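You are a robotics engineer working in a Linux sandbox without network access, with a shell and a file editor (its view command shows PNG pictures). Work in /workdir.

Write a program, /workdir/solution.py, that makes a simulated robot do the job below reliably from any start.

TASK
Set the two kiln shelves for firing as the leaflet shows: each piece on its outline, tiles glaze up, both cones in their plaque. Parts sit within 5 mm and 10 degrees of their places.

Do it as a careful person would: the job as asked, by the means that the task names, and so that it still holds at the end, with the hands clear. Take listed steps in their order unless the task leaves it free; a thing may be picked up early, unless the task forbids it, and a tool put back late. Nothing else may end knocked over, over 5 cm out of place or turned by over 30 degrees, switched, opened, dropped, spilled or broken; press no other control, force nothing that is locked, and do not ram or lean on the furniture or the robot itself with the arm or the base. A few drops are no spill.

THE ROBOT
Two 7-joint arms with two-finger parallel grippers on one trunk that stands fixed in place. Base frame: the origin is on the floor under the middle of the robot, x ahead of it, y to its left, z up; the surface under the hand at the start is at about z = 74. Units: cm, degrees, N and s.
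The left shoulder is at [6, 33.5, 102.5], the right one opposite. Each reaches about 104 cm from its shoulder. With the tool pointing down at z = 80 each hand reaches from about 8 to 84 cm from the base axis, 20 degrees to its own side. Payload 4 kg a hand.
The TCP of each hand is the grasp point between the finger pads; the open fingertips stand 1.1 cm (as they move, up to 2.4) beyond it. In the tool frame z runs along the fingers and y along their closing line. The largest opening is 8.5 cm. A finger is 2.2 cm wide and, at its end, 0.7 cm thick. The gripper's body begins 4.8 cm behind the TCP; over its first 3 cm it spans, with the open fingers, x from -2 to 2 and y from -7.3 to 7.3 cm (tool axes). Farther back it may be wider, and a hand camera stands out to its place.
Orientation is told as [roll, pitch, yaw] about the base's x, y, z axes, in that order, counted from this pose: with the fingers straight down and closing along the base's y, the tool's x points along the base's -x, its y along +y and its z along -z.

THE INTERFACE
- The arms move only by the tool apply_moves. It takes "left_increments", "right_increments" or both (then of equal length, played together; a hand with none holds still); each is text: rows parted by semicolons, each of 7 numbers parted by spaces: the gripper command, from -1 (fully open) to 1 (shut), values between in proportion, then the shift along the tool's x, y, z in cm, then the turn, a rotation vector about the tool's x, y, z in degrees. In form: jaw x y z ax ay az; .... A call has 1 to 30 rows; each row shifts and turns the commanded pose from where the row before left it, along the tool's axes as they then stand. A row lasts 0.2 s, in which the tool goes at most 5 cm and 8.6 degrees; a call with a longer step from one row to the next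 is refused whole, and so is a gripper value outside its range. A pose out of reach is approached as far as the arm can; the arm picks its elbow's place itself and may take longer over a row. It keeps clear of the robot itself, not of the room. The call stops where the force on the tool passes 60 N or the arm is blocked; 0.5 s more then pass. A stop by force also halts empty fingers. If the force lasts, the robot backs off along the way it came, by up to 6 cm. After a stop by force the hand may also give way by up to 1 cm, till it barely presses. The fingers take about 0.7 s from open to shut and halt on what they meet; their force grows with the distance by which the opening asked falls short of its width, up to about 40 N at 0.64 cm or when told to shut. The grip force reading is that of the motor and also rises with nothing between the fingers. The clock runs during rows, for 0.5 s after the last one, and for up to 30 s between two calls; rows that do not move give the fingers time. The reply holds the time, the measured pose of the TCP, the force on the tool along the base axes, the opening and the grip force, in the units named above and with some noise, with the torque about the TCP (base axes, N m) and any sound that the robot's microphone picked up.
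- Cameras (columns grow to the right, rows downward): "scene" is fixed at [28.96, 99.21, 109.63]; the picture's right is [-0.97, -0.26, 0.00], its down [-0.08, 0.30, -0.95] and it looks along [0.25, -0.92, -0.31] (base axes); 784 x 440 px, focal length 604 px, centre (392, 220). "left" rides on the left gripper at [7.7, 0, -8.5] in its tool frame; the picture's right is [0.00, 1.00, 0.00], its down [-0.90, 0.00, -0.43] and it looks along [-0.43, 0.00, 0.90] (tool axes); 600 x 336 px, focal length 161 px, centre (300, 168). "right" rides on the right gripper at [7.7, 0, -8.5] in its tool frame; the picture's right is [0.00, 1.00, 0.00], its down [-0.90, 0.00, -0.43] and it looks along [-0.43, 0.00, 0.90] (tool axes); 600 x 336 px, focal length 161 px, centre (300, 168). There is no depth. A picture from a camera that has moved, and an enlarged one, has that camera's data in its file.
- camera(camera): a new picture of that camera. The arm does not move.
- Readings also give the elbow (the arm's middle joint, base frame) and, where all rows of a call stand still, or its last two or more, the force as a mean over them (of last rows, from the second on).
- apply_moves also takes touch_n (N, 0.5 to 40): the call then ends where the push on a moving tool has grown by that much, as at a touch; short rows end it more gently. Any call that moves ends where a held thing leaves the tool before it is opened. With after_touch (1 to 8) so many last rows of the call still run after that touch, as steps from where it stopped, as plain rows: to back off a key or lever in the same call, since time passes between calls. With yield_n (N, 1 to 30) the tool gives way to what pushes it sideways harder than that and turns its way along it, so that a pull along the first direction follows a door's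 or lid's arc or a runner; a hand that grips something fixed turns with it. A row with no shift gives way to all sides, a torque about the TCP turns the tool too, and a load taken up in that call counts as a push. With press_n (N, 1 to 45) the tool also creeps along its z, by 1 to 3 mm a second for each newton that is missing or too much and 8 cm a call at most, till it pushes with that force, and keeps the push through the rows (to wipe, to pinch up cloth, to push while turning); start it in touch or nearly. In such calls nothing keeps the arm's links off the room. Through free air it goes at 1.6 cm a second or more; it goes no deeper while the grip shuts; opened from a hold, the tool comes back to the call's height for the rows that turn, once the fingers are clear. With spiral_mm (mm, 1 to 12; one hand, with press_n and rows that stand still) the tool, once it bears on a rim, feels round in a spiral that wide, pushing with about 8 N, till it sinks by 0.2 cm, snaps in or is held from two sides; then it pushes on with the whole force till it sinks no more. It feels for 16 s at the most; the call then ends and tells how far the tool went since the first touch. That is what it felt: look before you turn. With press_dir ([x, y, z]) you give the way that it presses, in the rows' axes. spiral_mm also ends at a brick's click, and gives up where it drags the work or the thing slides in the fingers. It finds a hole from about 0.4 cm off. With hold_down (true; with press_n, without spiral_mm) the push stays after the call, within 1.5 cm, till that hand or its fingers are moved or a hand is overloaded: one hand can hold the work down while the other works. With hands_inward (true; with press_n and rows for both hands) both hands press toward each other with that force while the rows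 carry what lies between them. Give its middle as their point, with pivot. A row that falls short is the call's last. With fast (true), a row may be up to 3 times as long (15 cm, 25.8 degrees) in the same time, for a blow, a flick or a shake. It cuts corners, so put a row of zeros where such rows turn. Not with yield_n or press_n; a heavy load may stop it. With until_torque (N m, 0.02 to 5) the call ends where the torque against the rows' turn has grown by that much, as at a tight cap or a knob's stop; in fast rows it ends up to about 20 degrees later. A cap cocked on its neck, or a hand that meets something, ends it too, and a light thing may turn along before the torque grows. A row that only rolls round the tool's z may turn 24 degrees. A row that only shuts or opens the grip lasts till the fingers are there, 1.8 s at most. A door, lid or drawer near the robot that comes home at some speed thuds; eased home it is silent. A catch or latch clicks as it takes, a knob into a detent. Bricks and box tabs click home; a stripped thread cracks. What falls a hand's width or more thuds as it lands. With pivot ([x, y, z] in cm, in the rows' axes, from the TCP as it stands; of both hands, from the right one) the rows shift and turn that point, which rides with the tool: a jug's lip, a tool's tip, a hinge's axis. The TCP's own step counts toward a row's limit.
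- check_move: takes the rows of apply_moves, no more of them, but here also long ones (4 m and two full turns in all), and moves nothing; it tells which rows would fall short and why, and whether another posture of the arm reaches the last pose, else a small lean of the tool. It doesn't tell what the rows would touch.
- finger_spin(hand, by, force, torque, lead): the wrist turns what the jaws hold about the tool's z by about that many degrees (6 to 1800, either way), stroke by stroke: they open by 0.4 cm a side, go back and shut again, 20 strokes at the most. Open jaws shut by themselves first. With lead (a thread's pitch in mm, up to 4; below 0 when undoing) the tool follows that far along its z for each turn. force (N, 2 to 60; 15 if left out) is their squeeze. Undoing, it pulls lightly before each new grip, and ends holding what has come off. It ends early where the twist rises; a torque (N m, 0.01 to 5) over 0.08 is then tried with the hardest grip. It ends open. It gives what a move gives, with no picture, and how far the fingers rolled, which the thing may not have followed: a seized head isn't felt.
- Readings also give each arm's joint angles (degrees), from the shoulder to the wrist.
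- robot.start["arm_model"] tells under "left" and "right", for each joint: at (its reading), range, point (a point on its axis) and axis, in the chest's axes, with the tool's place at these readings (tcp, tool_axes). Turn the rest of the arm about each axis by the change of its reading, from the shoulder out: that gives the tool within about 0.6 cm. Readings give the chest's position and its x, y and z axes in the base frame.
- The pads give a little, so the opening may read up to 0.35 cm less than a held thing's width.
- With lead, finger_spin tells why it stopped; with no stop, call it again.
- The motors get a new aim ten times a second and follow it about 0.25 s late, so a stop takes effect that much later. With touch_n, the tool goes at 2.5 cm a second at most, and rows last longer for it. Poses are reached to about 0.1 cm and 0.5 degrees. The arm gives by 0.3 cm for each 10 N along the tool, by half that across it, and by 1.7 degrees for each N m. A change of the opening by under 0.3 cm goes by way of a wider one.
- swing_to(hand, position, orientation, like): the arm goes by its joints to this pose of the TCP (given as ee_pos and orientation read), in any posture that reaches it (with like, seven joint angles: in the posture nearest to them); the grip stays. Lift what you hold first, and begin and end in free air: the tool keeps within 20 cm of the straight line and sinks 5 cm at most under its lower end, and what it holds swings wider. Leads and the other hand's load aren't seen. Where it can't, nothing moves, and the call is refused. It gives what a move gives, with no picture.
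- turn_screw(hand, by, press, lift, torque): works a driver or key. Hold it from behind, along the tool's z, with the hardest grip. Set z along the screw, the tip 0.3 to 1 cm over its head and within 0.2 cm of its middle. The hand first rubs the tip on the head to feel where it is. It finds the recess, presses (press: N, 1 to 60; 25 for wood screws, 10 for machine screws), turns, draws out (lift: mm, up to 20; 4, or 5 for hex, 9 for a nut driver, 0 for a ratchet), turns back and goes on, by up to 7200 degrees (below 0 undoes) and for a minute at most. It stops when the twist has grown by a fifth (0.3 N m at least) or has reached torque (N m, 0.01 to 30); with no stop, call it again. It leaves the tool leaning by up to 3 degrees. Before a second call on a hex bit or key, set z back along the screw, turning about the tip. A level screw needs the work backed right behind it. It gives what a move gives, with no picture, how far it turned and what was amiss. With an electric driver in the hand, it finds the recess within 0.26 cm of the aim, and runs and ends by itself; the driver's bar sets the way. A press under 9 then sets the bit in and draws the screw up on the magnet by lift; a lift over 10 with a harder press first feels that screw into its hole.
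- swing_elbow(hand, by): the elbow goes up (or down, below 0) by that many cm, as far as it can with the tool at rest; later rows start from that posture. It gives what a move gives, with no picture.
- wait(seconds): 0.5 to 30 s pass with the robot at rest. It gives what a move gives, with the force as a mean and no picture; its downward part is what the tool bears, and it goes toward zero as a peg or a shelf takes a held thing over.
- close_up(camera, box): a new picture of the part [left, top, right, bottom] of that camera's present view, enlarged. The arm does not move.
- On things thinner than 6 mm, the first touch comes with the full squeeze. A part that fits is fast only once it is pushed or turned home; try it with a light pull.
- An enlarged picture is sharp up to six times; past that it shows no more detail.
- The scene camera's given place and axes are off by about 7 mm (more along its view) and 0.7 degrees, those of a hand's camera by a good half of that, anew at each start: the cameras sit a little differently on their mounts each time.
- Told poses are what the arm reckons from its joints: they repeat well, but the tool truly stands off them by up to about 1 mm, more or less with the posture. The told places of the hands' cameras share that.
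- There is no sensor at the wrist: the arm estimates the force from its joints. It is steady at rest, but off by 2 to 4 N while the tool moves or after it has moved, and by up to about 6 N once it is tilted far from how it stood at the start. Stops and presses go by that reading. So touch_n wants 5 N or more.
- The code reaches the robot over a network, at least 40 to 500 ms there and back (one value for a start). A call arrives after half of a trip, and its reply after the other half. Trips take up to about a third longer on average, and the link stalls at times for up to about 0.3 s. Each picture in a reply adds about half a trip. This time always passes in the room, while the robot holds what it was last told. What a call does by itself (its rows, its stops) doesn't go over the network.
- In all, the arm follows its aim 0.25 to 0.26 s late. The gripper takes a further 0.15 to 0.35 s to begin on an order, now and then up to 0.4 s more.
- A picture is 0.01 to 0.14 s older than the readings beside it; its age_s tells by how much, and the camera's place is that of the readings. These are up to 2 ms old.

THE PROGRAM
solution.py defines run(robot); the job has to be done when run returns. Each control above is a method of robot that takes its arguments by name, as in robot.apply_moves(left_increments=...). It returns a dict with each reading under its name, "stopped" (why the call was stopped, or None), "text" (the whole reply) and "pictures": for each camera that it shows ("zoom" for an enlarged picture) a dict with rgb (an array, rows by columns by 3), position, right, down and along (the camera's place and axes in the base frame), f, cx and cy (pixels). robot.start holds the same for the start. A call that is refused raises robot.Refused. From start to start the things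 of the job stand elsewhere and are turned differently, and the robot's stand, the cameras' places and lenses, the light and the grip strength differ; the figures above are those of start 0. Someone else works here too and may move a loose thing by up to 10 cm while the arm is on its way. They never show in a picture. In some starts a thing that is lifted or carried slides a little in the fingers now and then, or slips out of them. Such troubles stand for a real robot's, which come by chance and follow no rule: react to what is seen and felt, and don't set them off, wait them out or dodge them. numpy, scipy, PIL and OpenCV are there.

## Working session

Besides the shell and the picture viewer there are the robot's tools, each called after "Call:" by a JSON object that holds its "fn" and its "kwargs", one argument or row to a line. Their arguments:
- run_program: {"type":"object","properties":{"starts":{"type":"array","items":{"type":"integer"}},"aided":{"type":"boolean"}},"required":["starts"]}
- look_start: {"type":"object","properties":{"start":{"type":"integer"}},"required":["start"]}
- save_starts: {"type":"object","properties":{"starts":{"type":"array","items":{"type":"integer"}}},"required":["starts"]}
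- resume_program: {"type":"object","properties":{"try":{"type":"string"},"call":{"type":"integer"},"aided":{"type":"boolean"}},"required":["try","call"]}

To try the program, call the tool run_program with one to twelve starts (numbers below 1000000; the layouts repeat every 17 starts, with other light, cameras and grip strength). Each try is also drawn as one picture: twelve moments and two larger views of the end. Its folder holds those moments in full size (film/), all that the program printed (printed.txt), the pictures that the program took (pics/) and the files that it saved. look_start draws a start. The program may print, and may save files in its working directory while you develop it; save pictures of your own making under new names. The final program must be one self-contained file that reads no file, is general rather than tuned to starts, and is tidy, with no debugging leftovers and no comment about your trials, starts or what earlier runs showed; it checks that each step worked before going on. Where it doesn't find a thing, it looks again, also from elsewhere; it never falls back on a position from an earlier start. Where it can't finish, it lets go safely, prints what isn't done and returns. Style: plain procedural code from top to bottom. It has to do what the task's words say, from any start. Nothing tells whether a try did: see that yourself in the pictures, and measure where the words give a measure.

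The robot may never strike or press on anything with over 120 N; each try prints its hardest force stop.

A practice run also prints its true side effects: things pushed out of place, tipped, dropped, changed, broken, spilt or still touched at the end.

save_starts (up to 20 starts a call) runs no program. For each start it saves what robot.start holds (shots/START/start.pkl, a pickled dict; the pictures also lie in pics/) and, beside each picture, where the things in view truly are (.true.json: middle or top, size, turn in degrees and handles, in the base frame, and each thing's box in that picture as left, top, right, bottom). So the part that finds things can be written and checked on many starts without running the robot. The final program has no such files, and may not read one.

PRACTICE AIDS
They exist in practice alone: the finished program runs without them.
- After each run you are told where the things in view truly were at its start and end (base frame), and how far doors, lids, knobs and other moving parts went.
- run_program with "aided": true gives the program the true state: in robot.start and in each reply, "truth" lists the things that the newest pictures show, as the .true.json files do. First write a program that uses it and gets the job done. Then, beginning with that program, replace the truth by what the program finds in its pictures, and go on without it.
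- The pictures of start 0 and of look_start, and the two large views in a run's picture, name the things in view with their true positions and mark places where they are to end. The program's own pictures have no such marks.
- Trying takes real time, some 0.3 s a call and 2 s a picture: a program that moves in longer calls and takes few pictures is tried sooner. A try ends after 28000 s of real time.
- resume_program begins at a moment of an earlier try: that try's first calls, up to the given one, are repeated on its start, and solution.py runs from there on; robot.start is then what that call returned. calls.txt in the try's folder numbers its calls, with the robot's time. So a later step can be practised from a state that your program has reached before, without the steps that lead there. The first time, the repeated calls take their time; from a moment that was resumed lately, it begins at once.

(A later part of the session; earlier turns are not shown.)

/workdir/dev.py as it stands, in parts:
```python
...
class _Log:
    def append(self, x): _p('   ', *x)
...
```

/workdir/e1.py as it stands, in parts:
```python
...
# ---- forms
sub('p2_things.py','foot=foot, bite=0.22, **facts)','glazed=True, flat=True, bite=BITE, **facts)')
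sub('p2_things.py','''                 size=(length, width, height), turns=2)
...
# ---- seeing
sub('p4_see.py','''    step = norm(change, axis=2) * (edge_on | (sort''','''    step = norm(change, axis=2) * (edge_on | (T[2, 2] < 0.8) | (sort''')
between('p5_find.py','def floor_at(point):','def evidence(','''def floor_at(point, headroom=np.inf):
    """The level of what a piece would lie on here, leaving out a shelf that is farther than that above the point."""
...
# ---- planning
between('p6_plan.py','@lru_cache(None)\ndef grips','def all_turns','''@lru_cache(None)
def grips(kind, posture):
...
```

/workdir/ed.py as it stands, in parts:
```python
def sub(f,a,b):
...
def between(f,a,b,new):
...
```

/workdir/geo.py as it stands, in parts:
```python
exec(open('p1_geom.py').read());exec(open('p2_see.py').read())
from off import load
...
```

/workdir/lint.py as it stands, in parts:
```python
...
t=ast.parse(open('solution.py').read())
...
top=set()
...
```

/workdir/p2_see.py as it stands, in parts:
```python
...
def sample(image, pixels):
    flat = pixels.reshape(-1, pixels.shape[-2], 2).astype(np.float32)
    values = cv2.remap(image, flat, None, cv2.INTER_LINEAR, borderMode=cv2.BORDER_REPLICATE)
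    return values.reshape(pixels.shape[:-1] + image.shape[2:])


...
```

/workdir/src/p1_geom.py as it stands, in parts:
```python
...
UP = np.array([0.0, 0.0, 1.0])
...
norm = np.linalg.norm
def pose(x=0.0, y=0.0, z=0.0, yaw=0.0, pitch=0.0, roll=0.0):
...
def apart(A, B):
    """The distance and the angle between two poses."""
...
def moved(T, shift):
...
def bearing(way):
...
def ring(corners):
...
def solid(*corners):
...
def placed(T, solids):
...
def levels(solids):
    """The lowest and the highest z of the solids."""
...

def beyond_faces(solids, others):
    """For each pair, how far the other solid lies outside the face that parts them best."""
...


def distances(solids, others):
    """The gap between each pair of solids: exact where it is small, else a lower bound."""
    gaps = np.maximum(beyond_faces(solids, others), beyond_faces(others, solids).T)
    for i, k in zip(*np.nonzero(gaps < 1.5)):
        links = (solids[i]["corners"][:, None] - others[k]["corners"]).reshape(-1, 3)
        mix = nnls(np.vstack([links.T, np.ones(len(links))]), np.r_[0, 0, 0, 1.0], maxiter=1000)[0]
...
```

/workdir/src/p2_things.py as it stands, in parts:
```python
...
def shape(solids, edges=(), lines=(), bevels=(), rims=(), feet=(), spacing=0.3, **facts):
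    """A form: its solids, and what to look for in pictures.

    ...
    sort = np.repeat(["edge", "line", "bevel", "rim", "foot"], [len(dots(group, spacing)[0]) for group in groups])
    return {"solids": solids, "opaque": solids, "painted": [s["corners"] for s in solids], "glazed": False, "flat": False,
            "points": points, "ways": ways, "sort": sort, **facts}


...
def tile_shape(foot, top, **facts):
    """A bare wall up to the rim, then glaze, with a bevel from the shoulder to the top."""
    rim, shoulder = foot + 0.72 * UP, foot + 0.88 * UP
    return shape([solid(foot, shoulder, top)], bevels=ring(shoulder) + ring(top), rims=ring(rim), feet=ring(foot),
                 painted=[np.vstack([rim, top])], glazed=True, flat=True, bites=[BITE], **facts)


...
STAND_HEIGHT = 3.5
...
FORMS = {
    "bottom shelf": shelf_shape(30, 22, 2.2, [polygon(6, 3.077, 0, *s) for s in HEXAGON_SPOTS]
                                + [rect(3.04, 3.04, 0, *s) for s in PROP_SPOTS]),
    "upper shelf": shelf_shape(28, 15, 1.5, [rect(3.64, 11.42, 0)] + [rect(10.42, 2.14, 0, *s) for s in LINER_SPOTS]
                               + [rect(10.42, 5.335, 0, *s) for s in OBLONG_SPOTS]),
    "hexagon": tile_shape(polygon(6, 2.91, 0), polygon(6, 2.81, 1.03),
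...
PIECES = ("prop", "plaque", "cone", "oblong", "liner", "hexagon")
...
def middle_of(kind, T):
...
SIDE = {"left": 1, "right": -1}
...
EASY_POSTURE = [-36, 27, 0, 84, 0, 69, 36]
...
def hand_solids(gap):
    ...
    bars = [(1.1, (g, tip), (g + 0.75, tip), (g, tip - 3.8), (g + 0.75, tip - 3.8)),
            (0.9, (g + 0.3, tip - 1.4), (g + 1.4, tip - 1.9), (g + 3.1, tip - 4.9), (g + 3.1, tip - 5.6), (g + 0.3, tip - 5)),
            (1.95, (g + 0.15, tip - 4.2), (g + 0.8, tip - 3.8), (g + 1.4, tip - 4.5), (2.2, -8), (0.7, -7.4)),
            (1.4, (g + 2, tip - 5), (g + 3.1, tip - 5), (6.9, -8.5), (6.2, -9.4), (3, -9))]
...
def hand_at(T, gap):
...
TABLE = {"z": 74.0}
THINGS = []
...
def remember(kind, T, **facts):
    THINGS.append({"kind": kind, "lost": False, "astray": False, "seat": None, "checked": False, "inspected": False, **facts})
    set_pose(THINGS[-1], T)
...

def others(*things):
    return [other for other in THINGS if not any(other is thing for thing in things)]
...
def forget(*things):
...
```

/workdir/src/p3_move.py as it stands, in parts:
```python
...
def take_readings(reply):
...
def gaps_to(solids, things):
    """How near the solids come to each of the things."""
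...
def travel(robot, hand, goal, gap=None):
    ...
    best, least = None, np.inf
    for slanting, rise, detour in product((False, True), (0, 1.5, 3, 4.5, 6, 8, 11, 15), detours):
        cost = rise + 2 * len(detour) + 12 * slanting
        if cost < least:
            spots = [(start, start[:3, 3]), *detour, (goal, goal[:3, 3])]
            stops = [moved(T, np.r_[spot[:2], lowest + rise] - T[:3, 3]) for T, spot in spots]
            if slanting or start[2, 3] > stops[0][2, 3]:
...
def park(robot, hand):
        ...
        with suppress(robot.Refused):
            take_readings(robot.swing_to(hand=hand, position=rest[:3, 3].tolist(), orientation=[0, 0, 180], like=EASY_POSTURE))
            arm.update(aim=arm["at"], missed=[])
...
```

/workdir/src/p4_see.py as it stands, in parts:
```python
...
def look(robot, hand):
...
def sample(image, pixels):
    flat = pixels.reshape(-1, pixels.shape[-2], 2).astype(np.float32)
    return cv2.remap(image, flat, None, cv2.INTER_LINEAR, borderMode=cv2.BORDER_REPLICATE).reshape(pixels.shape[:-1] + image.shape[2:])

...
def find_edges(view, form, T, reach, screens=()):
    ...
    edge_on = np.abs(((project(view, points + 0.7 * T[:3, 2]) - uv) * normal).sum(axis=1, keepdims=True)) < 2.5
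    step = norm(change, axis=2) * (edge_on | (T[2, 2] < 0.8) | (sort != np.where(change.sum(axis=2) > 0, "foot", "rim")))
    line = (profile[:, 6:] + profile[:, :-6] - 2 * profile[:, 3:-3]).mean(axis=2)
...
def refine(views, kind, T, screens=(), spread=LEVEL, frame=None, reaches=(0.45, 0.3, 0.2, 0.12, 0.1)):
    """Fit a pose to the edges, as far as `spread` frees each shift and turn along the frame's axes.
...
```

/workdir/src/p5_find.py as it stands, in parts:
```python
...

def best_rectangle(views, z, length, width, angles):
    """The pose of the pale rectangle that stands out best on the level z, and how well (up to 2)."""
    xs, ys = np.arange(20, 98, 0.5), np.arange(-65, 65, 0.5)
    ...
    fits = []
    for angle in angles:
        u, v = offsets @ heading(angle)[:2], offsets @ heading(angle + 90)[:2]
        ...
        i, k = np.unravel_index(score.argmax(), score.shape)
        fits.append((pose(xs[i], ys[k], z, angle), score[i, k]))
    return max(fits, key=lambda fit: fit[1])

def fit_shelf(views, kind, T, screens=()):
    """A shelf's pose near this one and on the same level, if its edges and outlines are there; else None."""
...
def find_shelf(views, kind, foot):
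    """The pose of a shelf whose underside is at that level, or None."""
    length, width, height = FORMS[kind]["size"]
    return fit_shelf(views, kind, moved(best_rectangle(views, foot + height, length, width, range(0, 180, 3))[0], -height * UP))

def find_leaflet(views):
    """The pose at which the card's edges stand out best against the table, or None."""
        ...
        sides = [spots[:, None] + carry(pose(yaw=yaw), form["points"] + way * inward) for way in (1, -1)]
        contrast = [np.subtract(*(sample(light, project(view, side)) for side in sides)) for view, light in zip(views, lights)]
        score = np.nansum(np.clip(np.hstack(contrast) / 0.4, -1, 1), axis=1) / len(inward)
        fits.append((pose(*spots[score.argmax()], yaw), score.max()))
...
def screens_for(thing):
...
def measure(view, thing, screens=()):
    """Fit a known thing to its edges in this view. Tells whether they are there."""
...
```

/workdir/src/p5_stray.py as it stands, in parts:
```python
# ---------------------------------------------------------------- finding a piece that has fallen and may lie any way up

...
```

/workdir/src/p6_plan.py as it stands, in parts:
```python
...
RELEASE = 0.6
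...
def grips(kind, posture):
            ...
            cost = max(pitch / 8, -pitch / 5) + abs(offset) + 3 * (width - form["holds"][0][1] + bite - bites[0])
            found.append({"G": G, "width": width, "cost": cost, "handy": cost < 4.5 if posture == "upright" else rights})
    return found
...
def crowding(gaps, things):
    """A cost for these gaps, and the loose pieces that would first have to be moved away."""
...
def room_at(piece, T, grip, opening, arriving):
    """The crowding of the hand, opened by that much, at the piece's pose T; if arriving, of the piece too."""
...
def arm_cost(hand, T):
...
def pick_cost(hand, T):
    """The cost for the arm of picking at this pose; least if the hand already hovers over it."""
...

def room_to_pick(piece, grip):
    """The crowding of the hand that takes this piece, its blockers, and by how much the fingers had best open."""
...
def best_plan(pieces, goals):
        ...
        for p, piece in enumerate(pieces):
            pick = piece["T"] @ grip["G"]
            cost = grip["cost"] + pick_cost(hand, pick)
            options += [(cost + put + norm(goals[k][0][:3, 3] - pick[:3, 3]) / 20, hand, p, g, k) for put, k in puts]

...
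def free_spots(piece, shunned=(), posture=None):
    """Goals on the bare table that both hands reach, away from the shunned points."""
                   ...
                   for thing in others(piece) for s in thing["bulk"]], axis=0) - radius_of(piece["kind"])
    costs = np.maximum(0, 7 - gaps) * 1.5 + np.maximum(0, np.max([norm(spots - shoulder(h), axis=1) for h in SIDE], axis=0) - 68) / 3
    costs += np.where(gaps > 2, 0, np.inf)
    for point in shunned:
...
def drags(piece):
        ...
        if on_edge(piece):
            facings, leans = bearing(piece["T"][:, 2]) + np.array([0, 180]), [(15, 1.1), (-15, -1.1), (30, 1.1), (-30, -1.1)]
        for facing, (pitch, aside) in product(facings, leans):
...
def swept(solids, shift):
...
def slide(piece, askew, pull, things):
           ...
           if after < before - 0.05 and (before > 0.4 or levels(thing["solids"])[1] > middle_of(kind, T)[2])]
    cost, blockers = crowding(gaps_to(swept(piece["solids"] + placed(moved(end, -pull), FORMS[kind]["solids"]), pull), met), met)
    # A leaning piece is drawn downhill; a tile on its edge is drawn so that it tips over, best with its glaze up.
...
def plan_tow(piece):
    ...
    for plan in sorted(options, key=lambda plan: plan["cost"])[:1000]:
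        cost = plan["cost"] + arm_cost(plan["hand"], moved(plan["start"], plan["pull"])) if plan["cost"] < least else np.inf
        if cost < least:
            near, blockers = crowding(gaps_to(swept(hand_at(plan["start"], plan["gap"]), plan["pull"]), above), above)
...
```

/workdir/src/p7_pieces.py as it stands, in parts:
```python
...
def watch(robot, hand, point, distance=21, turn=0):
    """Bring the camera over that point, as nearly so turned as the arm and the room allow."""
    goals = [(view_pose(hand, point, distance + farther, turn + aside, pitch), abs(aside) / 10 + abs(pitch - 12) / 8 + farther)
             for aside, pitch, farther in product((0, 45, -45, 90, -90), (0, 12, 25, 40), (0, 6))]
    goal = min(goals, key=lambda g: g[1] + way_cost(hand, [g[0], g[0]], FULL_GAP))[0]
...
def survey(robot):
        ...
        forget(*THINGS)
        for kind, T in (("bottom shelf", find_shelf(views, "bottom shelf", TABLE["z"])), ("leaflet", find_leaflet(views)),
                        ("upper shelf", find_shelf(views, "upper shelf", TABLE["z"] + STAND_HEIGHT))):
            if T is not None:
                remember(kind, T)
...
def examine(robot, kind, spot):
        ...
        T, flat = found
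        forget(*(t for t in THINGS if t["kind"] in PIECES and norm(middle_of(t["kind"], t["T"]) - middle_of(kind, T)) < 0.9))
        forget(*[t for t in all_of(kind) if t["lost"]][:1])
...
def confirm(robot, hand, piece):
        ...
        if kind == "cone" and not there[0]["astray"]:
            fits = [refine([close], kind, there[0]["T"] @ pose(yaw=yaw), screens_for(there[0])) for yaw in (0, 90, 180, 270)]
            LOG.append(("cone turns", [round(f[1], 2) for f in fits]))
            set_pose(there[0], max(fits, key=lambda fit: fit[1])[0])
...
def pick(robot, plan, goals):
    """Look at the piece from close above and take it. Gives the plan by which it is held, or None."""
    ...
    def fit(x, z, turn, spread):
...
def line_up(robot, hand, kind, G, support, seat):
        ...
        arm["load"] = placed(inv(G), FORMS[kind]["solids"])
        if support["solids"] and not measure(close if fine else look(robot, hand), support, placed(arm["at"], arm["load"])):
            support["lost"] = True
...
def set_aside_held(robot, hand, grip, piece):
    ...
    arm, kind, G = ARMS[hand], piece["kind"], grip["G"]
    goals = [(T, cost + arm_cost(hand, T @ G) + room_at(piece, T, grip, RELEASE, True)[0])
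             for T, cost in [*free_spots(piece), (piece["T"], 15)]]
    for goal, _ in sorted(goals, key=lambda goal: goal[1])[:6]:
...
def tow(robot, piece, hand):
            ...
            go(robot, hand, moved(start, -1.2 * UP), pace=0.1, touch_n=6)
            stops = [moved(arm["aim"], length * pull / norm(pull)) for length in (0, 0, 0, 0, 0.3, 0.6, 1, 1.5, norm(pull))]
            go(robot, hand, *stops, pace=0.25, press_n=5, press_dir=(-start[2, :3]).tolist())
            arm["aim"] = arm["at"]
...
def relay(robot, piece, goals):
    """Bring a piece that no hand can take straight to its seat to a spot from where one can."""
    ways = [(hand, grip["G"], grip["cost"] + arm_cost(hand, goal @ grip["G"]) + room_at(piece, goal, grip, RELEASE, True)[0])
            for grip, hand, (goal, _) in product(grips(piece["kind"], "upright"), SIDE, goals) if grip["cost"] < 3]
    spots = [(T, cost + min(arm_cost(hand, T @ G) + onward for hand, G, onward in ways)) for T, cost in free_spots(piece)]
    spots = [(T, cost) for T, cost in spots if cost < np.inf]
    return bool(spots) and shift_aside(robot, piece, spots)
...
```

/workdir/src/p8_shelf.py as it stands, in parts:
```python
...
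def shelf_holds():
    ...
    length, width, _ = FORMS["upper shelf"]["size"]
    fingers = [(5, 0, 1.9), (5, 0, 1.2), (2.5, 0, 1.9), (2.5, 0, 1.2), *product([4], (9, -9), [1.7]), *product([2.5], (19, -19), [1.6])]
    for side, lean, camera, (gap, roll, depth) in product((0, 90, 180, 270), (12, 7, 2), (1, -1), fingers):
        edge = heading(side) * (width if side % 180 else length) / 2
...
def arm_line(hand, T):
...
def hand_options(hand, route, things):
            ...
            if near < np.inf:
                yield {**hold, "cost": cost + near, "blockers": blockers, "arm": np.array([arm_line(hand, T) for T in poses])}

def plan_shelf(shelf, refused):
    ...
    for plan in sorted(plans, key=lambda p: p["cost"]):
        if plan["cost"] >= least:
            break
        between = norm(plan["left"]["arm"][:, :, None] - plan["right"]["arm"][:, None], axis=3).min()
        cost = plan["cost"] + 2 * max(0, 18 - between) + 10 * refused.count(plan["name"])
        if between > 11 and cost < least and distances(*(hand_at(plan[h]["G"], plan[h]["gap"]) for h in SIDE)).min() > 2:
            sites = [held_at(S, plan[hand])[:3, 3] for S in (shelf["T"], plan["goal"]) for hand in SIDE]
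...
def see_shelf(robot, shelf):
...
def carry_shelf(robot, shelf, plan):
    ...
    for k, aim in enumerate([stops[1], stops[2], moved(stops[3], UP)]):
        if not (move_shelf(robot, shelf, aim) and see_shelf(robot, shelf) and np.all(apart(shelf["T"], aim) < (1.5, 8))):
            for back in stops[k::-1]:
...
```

```bash
cd /workdir; python3 - <<'E'
from ed import *
import re,glob
sub('p2_things.py','''    return {"solids": solids, "opaque": solids, "painted": [s["corners"] for s in solids], "glazed": False, "flat": False,
            "points": points, "ways": ways, "sort": sort, **facts}''','''    return {"solids": solids, "opaque": solids, "painted": [s["corners"] for s in solids],
            "glazed": False, "flat": False, "points": points, "ways": ways, "sort": sort, **facts}''')
sub('p2_things.py','''(g + 3.1, tip - 4.9), (g + 3.1, tip - 5.6), (g + 0.3, tip - 5)),''','''(g + 3.1, tip - 4.9), (g + 3.1, tip - 5.6),
             (g + 0.3, tip - 5)),''')
sub('p2_things.py','''    THINGS.append({"kind": kind, "lost": False, "astray": False, "seat": None, "checked": False, "inspected": False, **facts})''','''    """Lost: not seen where it was. Astray: not flat on its foot. Seat: the place that it was seen to sit on."""
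    THINGS.append({"kind": kind, "lost": False, "astray": False, "seat": None,
                   "checked": False, "inspected": False, **facts})''')
sub('p2_things.py','''with a bevel from the shoulder to the top."""
    rim, shoulder = foot + 0.72 * UP, foot + 0.88 * UP
    return shape([solid(foot, shoulder, top)], bevels=ring(shoulder) + ring(top)''','''with a bevel from the brow to the top."""
    rim, brow = foot + 0.72 * UP, foot + 0.88 * UP
    return shape([solid(foot, brow, top)], bevels=ring(brow) + ring(top)''')
sub('p2_things.py','''def others(*things):''','''def foot_of(thing):
    return levels(thing["solids"])[0]


def top_of(thing):
    return levels(thing["solids"])[1]


def others(*things):''')
for f in glob.glob('src/p[3-9]*.py'):
    s=open(f).read()
    s=re.sub(r'levels\((\w+)\["solids"\]\)\[0\]',r'foot_of(\1)',s);s=re.sub(r'levels\((\w+)\["solids"\]\)\[1\]',r'top_of(\1)',s)
    open(f,'w').write(s)
between('p1_geom.py','def beyond_faces','def distances','''def beyond_faces(solids, targets):
    """For each pair, how far the target lies outside the solid's face that parts them best."""
    planes = np.vstack([s["planes"] for s in solids])
    heights = planes[:, :3] @ np.vstack([s["corners"] for s in targets]).T + planes[:, 3:]
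    least = np.minimum.reduceat(heights, np.cumsum([0] + [len(s["corners"]) for s in targets[:-1]]), axis=1)
    return np.maximum.reduceat(least, np.cumsum([0] + [len(s["planes"]) for s in solids[:-1]]), axis=0)


''')
sub('p1_geom.py','def distances(solids, others):','def distances(solids, targets):')
sub('p1_geom.py','beyond_faces(solids, others), beyond_faces(others, solids).T','beyond_faces(solids, targets), beyond_faces(targets, solids).T')
sub('p1_geom.py','- others[k]["corners"]','- targets[k]["corners"]')
sub('p3_move.py','for slanting, rise, detour in','for slanting, extra, detour in')
sub('p3_move.py','cost = rise + 2','cost = extra + 2')
sub('p3_move.py','lowest + rise]','lowest + extra]')
sub('p3_move.py','''            take_readings(robot.swing_to(hand=hand, position=rest[:3, 3].tolist(), orientation=[0, 0, 180], like=EASY_POSTURE))''','''            place = rest[:3, 3].tolist()
            take_readings(robot.swing_to(hand=hand, position=place, orientation=[0, 0, 180], like=EASY_POSTURE))''')
sub('p4_see.py','''    return cv2.remap(image, flat, None, cv2.INTER_LINEAR, borderMode=cv2.BORDER_REPLICATE).reshape(pixels.shape[:-1] + image.shape[2:])''','''    values = cv2.remap(image, flat, None, cv2.INTER_LINEAR, borderMode=cv2.BORDER_REPLICATE)
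    return values.reshape(pixels.shape[:-1] + image.shape[2:])''')
sub('p4_see.py','''    step = norm(change, axis=2) * (edge_on | (T[2, 2] < 0.8) | (sort != np.where(change.sum(axis=2) > 0, "foot", "rim")))''','''    right_way = sort != np.where(change.sum(axis=2) > 0, "foot", "rim")
    step = norm(change, axis=2) * (edge_on | (T[2, 2] < 0.8) | right_way)''')
sub('p5_find.py','''    return fit_shelf(views, kind, moved(best_rectangle(views, foot + height, length, width, range(0, 180, 3))[0], -height * UP))''','''    return fit_shelf(views, kind, moved(best_rectangle(views, foot + height, length, width), -height * UP))''')
sub('p5_find.py','''def best_rectangle(views, z, length, width, angles):
    """The pose of the pale rectangle that stands out best on the level z, and how well (up to 2)."""''','''def best_rectangle(views, z, length, width):
    """The pose of the pale rectangle that stands out best on the level z."""''')
sub('p5_find.py','for angle in angles:','for angle in range(0, 180, 3):')
sub('p5_find.py','''score[i, k]))
    return max(fits, key=lambda fit: fit[1])''','''score[i, k]))
    return max(fits, key=lambda fit: fit[1])[0]''')
sub('p5_find.py','''for side in sides)) for view, light in zip(views, lights)]''','''for side in sides))
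                    for view, light in zip(views, lights)]''')
sub('p5_stray.py','finding a piece that has fallen and may lie any way up','finding a fallen piece, any way up')
sub('p6_plan.py','''            found.append({"G": G, "width": width, "cost": cost, "handy": cost < 4.5 if posture == "upright" else rights})''','''            handy = cost < 4.5 if posture == "upright" else rights
            found.append({"G": G, "width": width, "cost": cost, "handy": handy})''')
sub('p6_plan.py','''    costs = np.maximum(0, 7 - gaps) * 1.5 + np.maximum(0, np.max([norm(spots - shoulder(h), axis=1) for h in SIDE], axis=0) - 68) / 3
    costs += np.where(gaps > 2, 0, np.inf)''','''    reach = np.max([norm(spots - shoulder(hand), axis=1) for hand in SIDE], axis=0)
    costs = np.where(gaps > 2, np.maximum(0, 7 - gaps) * 1.5 + np.maximum(0, reach - 68) / 3, np.inf)''')
sub('p6_plan.py','''            facings, leans = bearing(piece["T"][:, 2]) + np.array([0, 180]), [(15, 1.1), (-15, -1.1), (30, 1.1), (-30, -1.1)]''','''            facings = bearing(piece["T"][:, 2]) + np.array([0, 180])
            leans = [(15, 1.1), (-15, -1.1), (30, 1.1), (-30, -1.1)]''')
sub('p6_plan.py','''    cost, blockers = crowding(gaps_to(swept(piece["solids"] + placed(moved(end, -pull), FORMS[kind]["solids"]), pull), met), met)''','''    track = swept(piece["solids"] + placed(moved(end, -pull), FORMS[kind]["solids"]), pull)
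    cost, blockers = crowding(gaps_to(track, met), met)''')
sub('p6_plan.py','''        cost = plan["cost"] + arm_cost(plan["hand"], moved(plan["start"], plan["pull"])) if plan["cost"] < least else np.inf
''','''        if plan["cost"] >= least:
            break
        cost = plan["cost"] + arm_cost(plan["hand"], moved(plan["start"], plan["pull"]))
''')
sub('p6_plan.py','''            pick = piece["T"] @ grip["G"]
            cost = grip["cost"] + pick_cost(hand, pick)
            options += [(cost + put + norm(goals[k][0][:3, 3] - pick[:3, 3]) / 20, hand, p, g, k) for put, k in puts]''','''            T = piece["T"] @ grip["G"]
            cost = grip["cost"] + pick_cost(hand, T)
            options += [(cost + onward + norm(goals[k][0][:3, 3] - T[:3, 3]) / 20, hand, p, g, k) for onward, k in puts]''')
sub('p7_pieces.py','''turn + aside, pitch), abs(aside)''','''turn + aside, pitch),
              abs(aside)''')
sub('p7_pieces.py','''TABLE["z"])), ("leaflet", find_leaflet(views)),
                        ("upper shelf", find_shelf(views, "upper shelf", TABLE["z"] + STAND_HEIGHT))):''','''TABLE["z"])),
                        ("leaflet", find_leaflet(views)),
                        ("upper shelf", find_shelf(views, "upper shelf", TABLE["z"] + STAND_HEIGHT))):''')
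sub('p7_pieces.py','''        forget(*(t for t in THINGS if t["kind"] in PIECES and norm(middle_of(t["kind"], t["T"]) - middle_of(kind, T)) < 0.9))''','''        middle = middle_of(kind, T)
        forget(*(t for t in THINGS if t["kind"] in PIECES and norm(middle_of(t["kind"], t["T"]) - middle) < 0.9))''')
sub('p7_pieces.py','''            fits = [refine([close], kind, there[0]["T"] @ pose(yaw=yaw), screens_for(there[0])) for yaw in (0, 90, 180, 270)]''','''            fits = [refine([close], kind, there[0]["T"] @ pose(yaw=yaw), screens_for(there[0]))
                    for yaw in (0, 90, 180, 270)]''')
sub('p7_pieces.py','''        if support["solids"] and not measure(close if fine else look(robot, hand), support, placed(arm["at"], arm["load"])):''','''        held = placed(arm["at"], arm["load"])
        if support["solids"] and not measure(close if fine else look(robot, hand), support, held):''')
sub('p7_pieces.py','''            stops = [moved(arm["aim"], length * pull / norm(pull)) for length in (0, 0, 0, 0, 0.3, 0.6, 1, 1.5, norm(pull))]
''','''            # The press builds up before the hand moves off.
            lengths = 0, 0, 0, 0, 0.3, 0.6, 1, 1.5, norm(pull)
            stops = [moved(arm["aim"], length * pull / norm(pull)) for length in lengths]
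''')
sub('p7_pieces.py','''    ways = [(hand, grip["G"], grip["cost"] + arm_cost(hand, goal @ grip["G"]) + room_at(piece, goal, grip, RELEASE, True)[0])
''','''    ways = [(hand, grip["G"], grip["cost"] + put_cost(hand, piece, goal, grip))
''')
sub('p7_pieces.py','''for hand, G, onward in ways)) for T, cost in free_spots(piece)]''','''for hand, G, onward in ways))
             for T, cost in free_spots(piece)]''')
sub('p7_pieces.py','''    goals = [(T, cost + arm_cost(hand, T @ G) + room_at(piece, T, grip, RELEASE, True)[0])
             for T, cost in [*free_spots(piece), (piece["T"], 15)]]''','''    goals = [(T, cost + put_cost(hand, piece, T, grip)) for T, cost in [*free_spots(piece), (piece["T"], 15)]]''')
sub('p6_plan.py','''def room_to_pick(''','''def put_cost(hand, piece, T, grip):
    return arm_cost(hand, T @ grip["G"]) + room_at(piece, T, grip, RELEASE, True)[0]


def room_to_pick(''')
sub('p8_shelf.py','''(2.5, 0, 1.2), *product([4]''','''(2.5, 0, 1.2),
               *product([4]''')
sub('p8_shelf.py','''                yield {**hold, "cost": cost + near, "blockers": blockers, "arm": np.array([arm_line(hand, T) for T in poses])}''','''                lines = np.array([arm_line(hand, T) for T in poses])
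                yield {**hold, "cost": cost + near, "blockers": blockers, "arm": lines}''')
sub('p8_shelf.py','''        if between > 11 and cost < least and distances(*(hand_at(plan[h]["G"], plan[h]["gap"]) for h in SIDE)).min() > 2:''','''        hands = (hand_at(plan[hand]["G"], plan[hand]["gap"]) for hand in SIDE)
        if between > 11 and cost < least and distances(*hands).min() > 2:''')
sub('p8_shelf.py','''        if not (move_shelf(robot, shelf, aim) and see_shelf(robot, shelf) and np.all(apart(shelf["T"], aim) < (1.5, 8))):''','''        seen = move_shelf(robot, shelf, aim) and see_shelf(robot, shelf)
        if not (seen and np.all(apart(shelf["T"], aim) < (1.5, 8))):''')
E
./build.sh final; python3 lint.py; awk 'length>120 {print FILENAME":"FNR": "$0}' src/p*.py | grep -v LOG.append; grep -n "best_rectangle" src/*.py; ./build.sh
```

```text
2007 solution.py
unused globals []
undefined in through {'pace'}
undefined in go {'pace'}
src/p5_find.py:59:def best_rectangle(views, z, length, width):
src/p5_find.py:88:    return fit_shelf(views, kind, moved(best_rectangle(views, foot + height, length, width), -height * UP))
2093 solution.py
```

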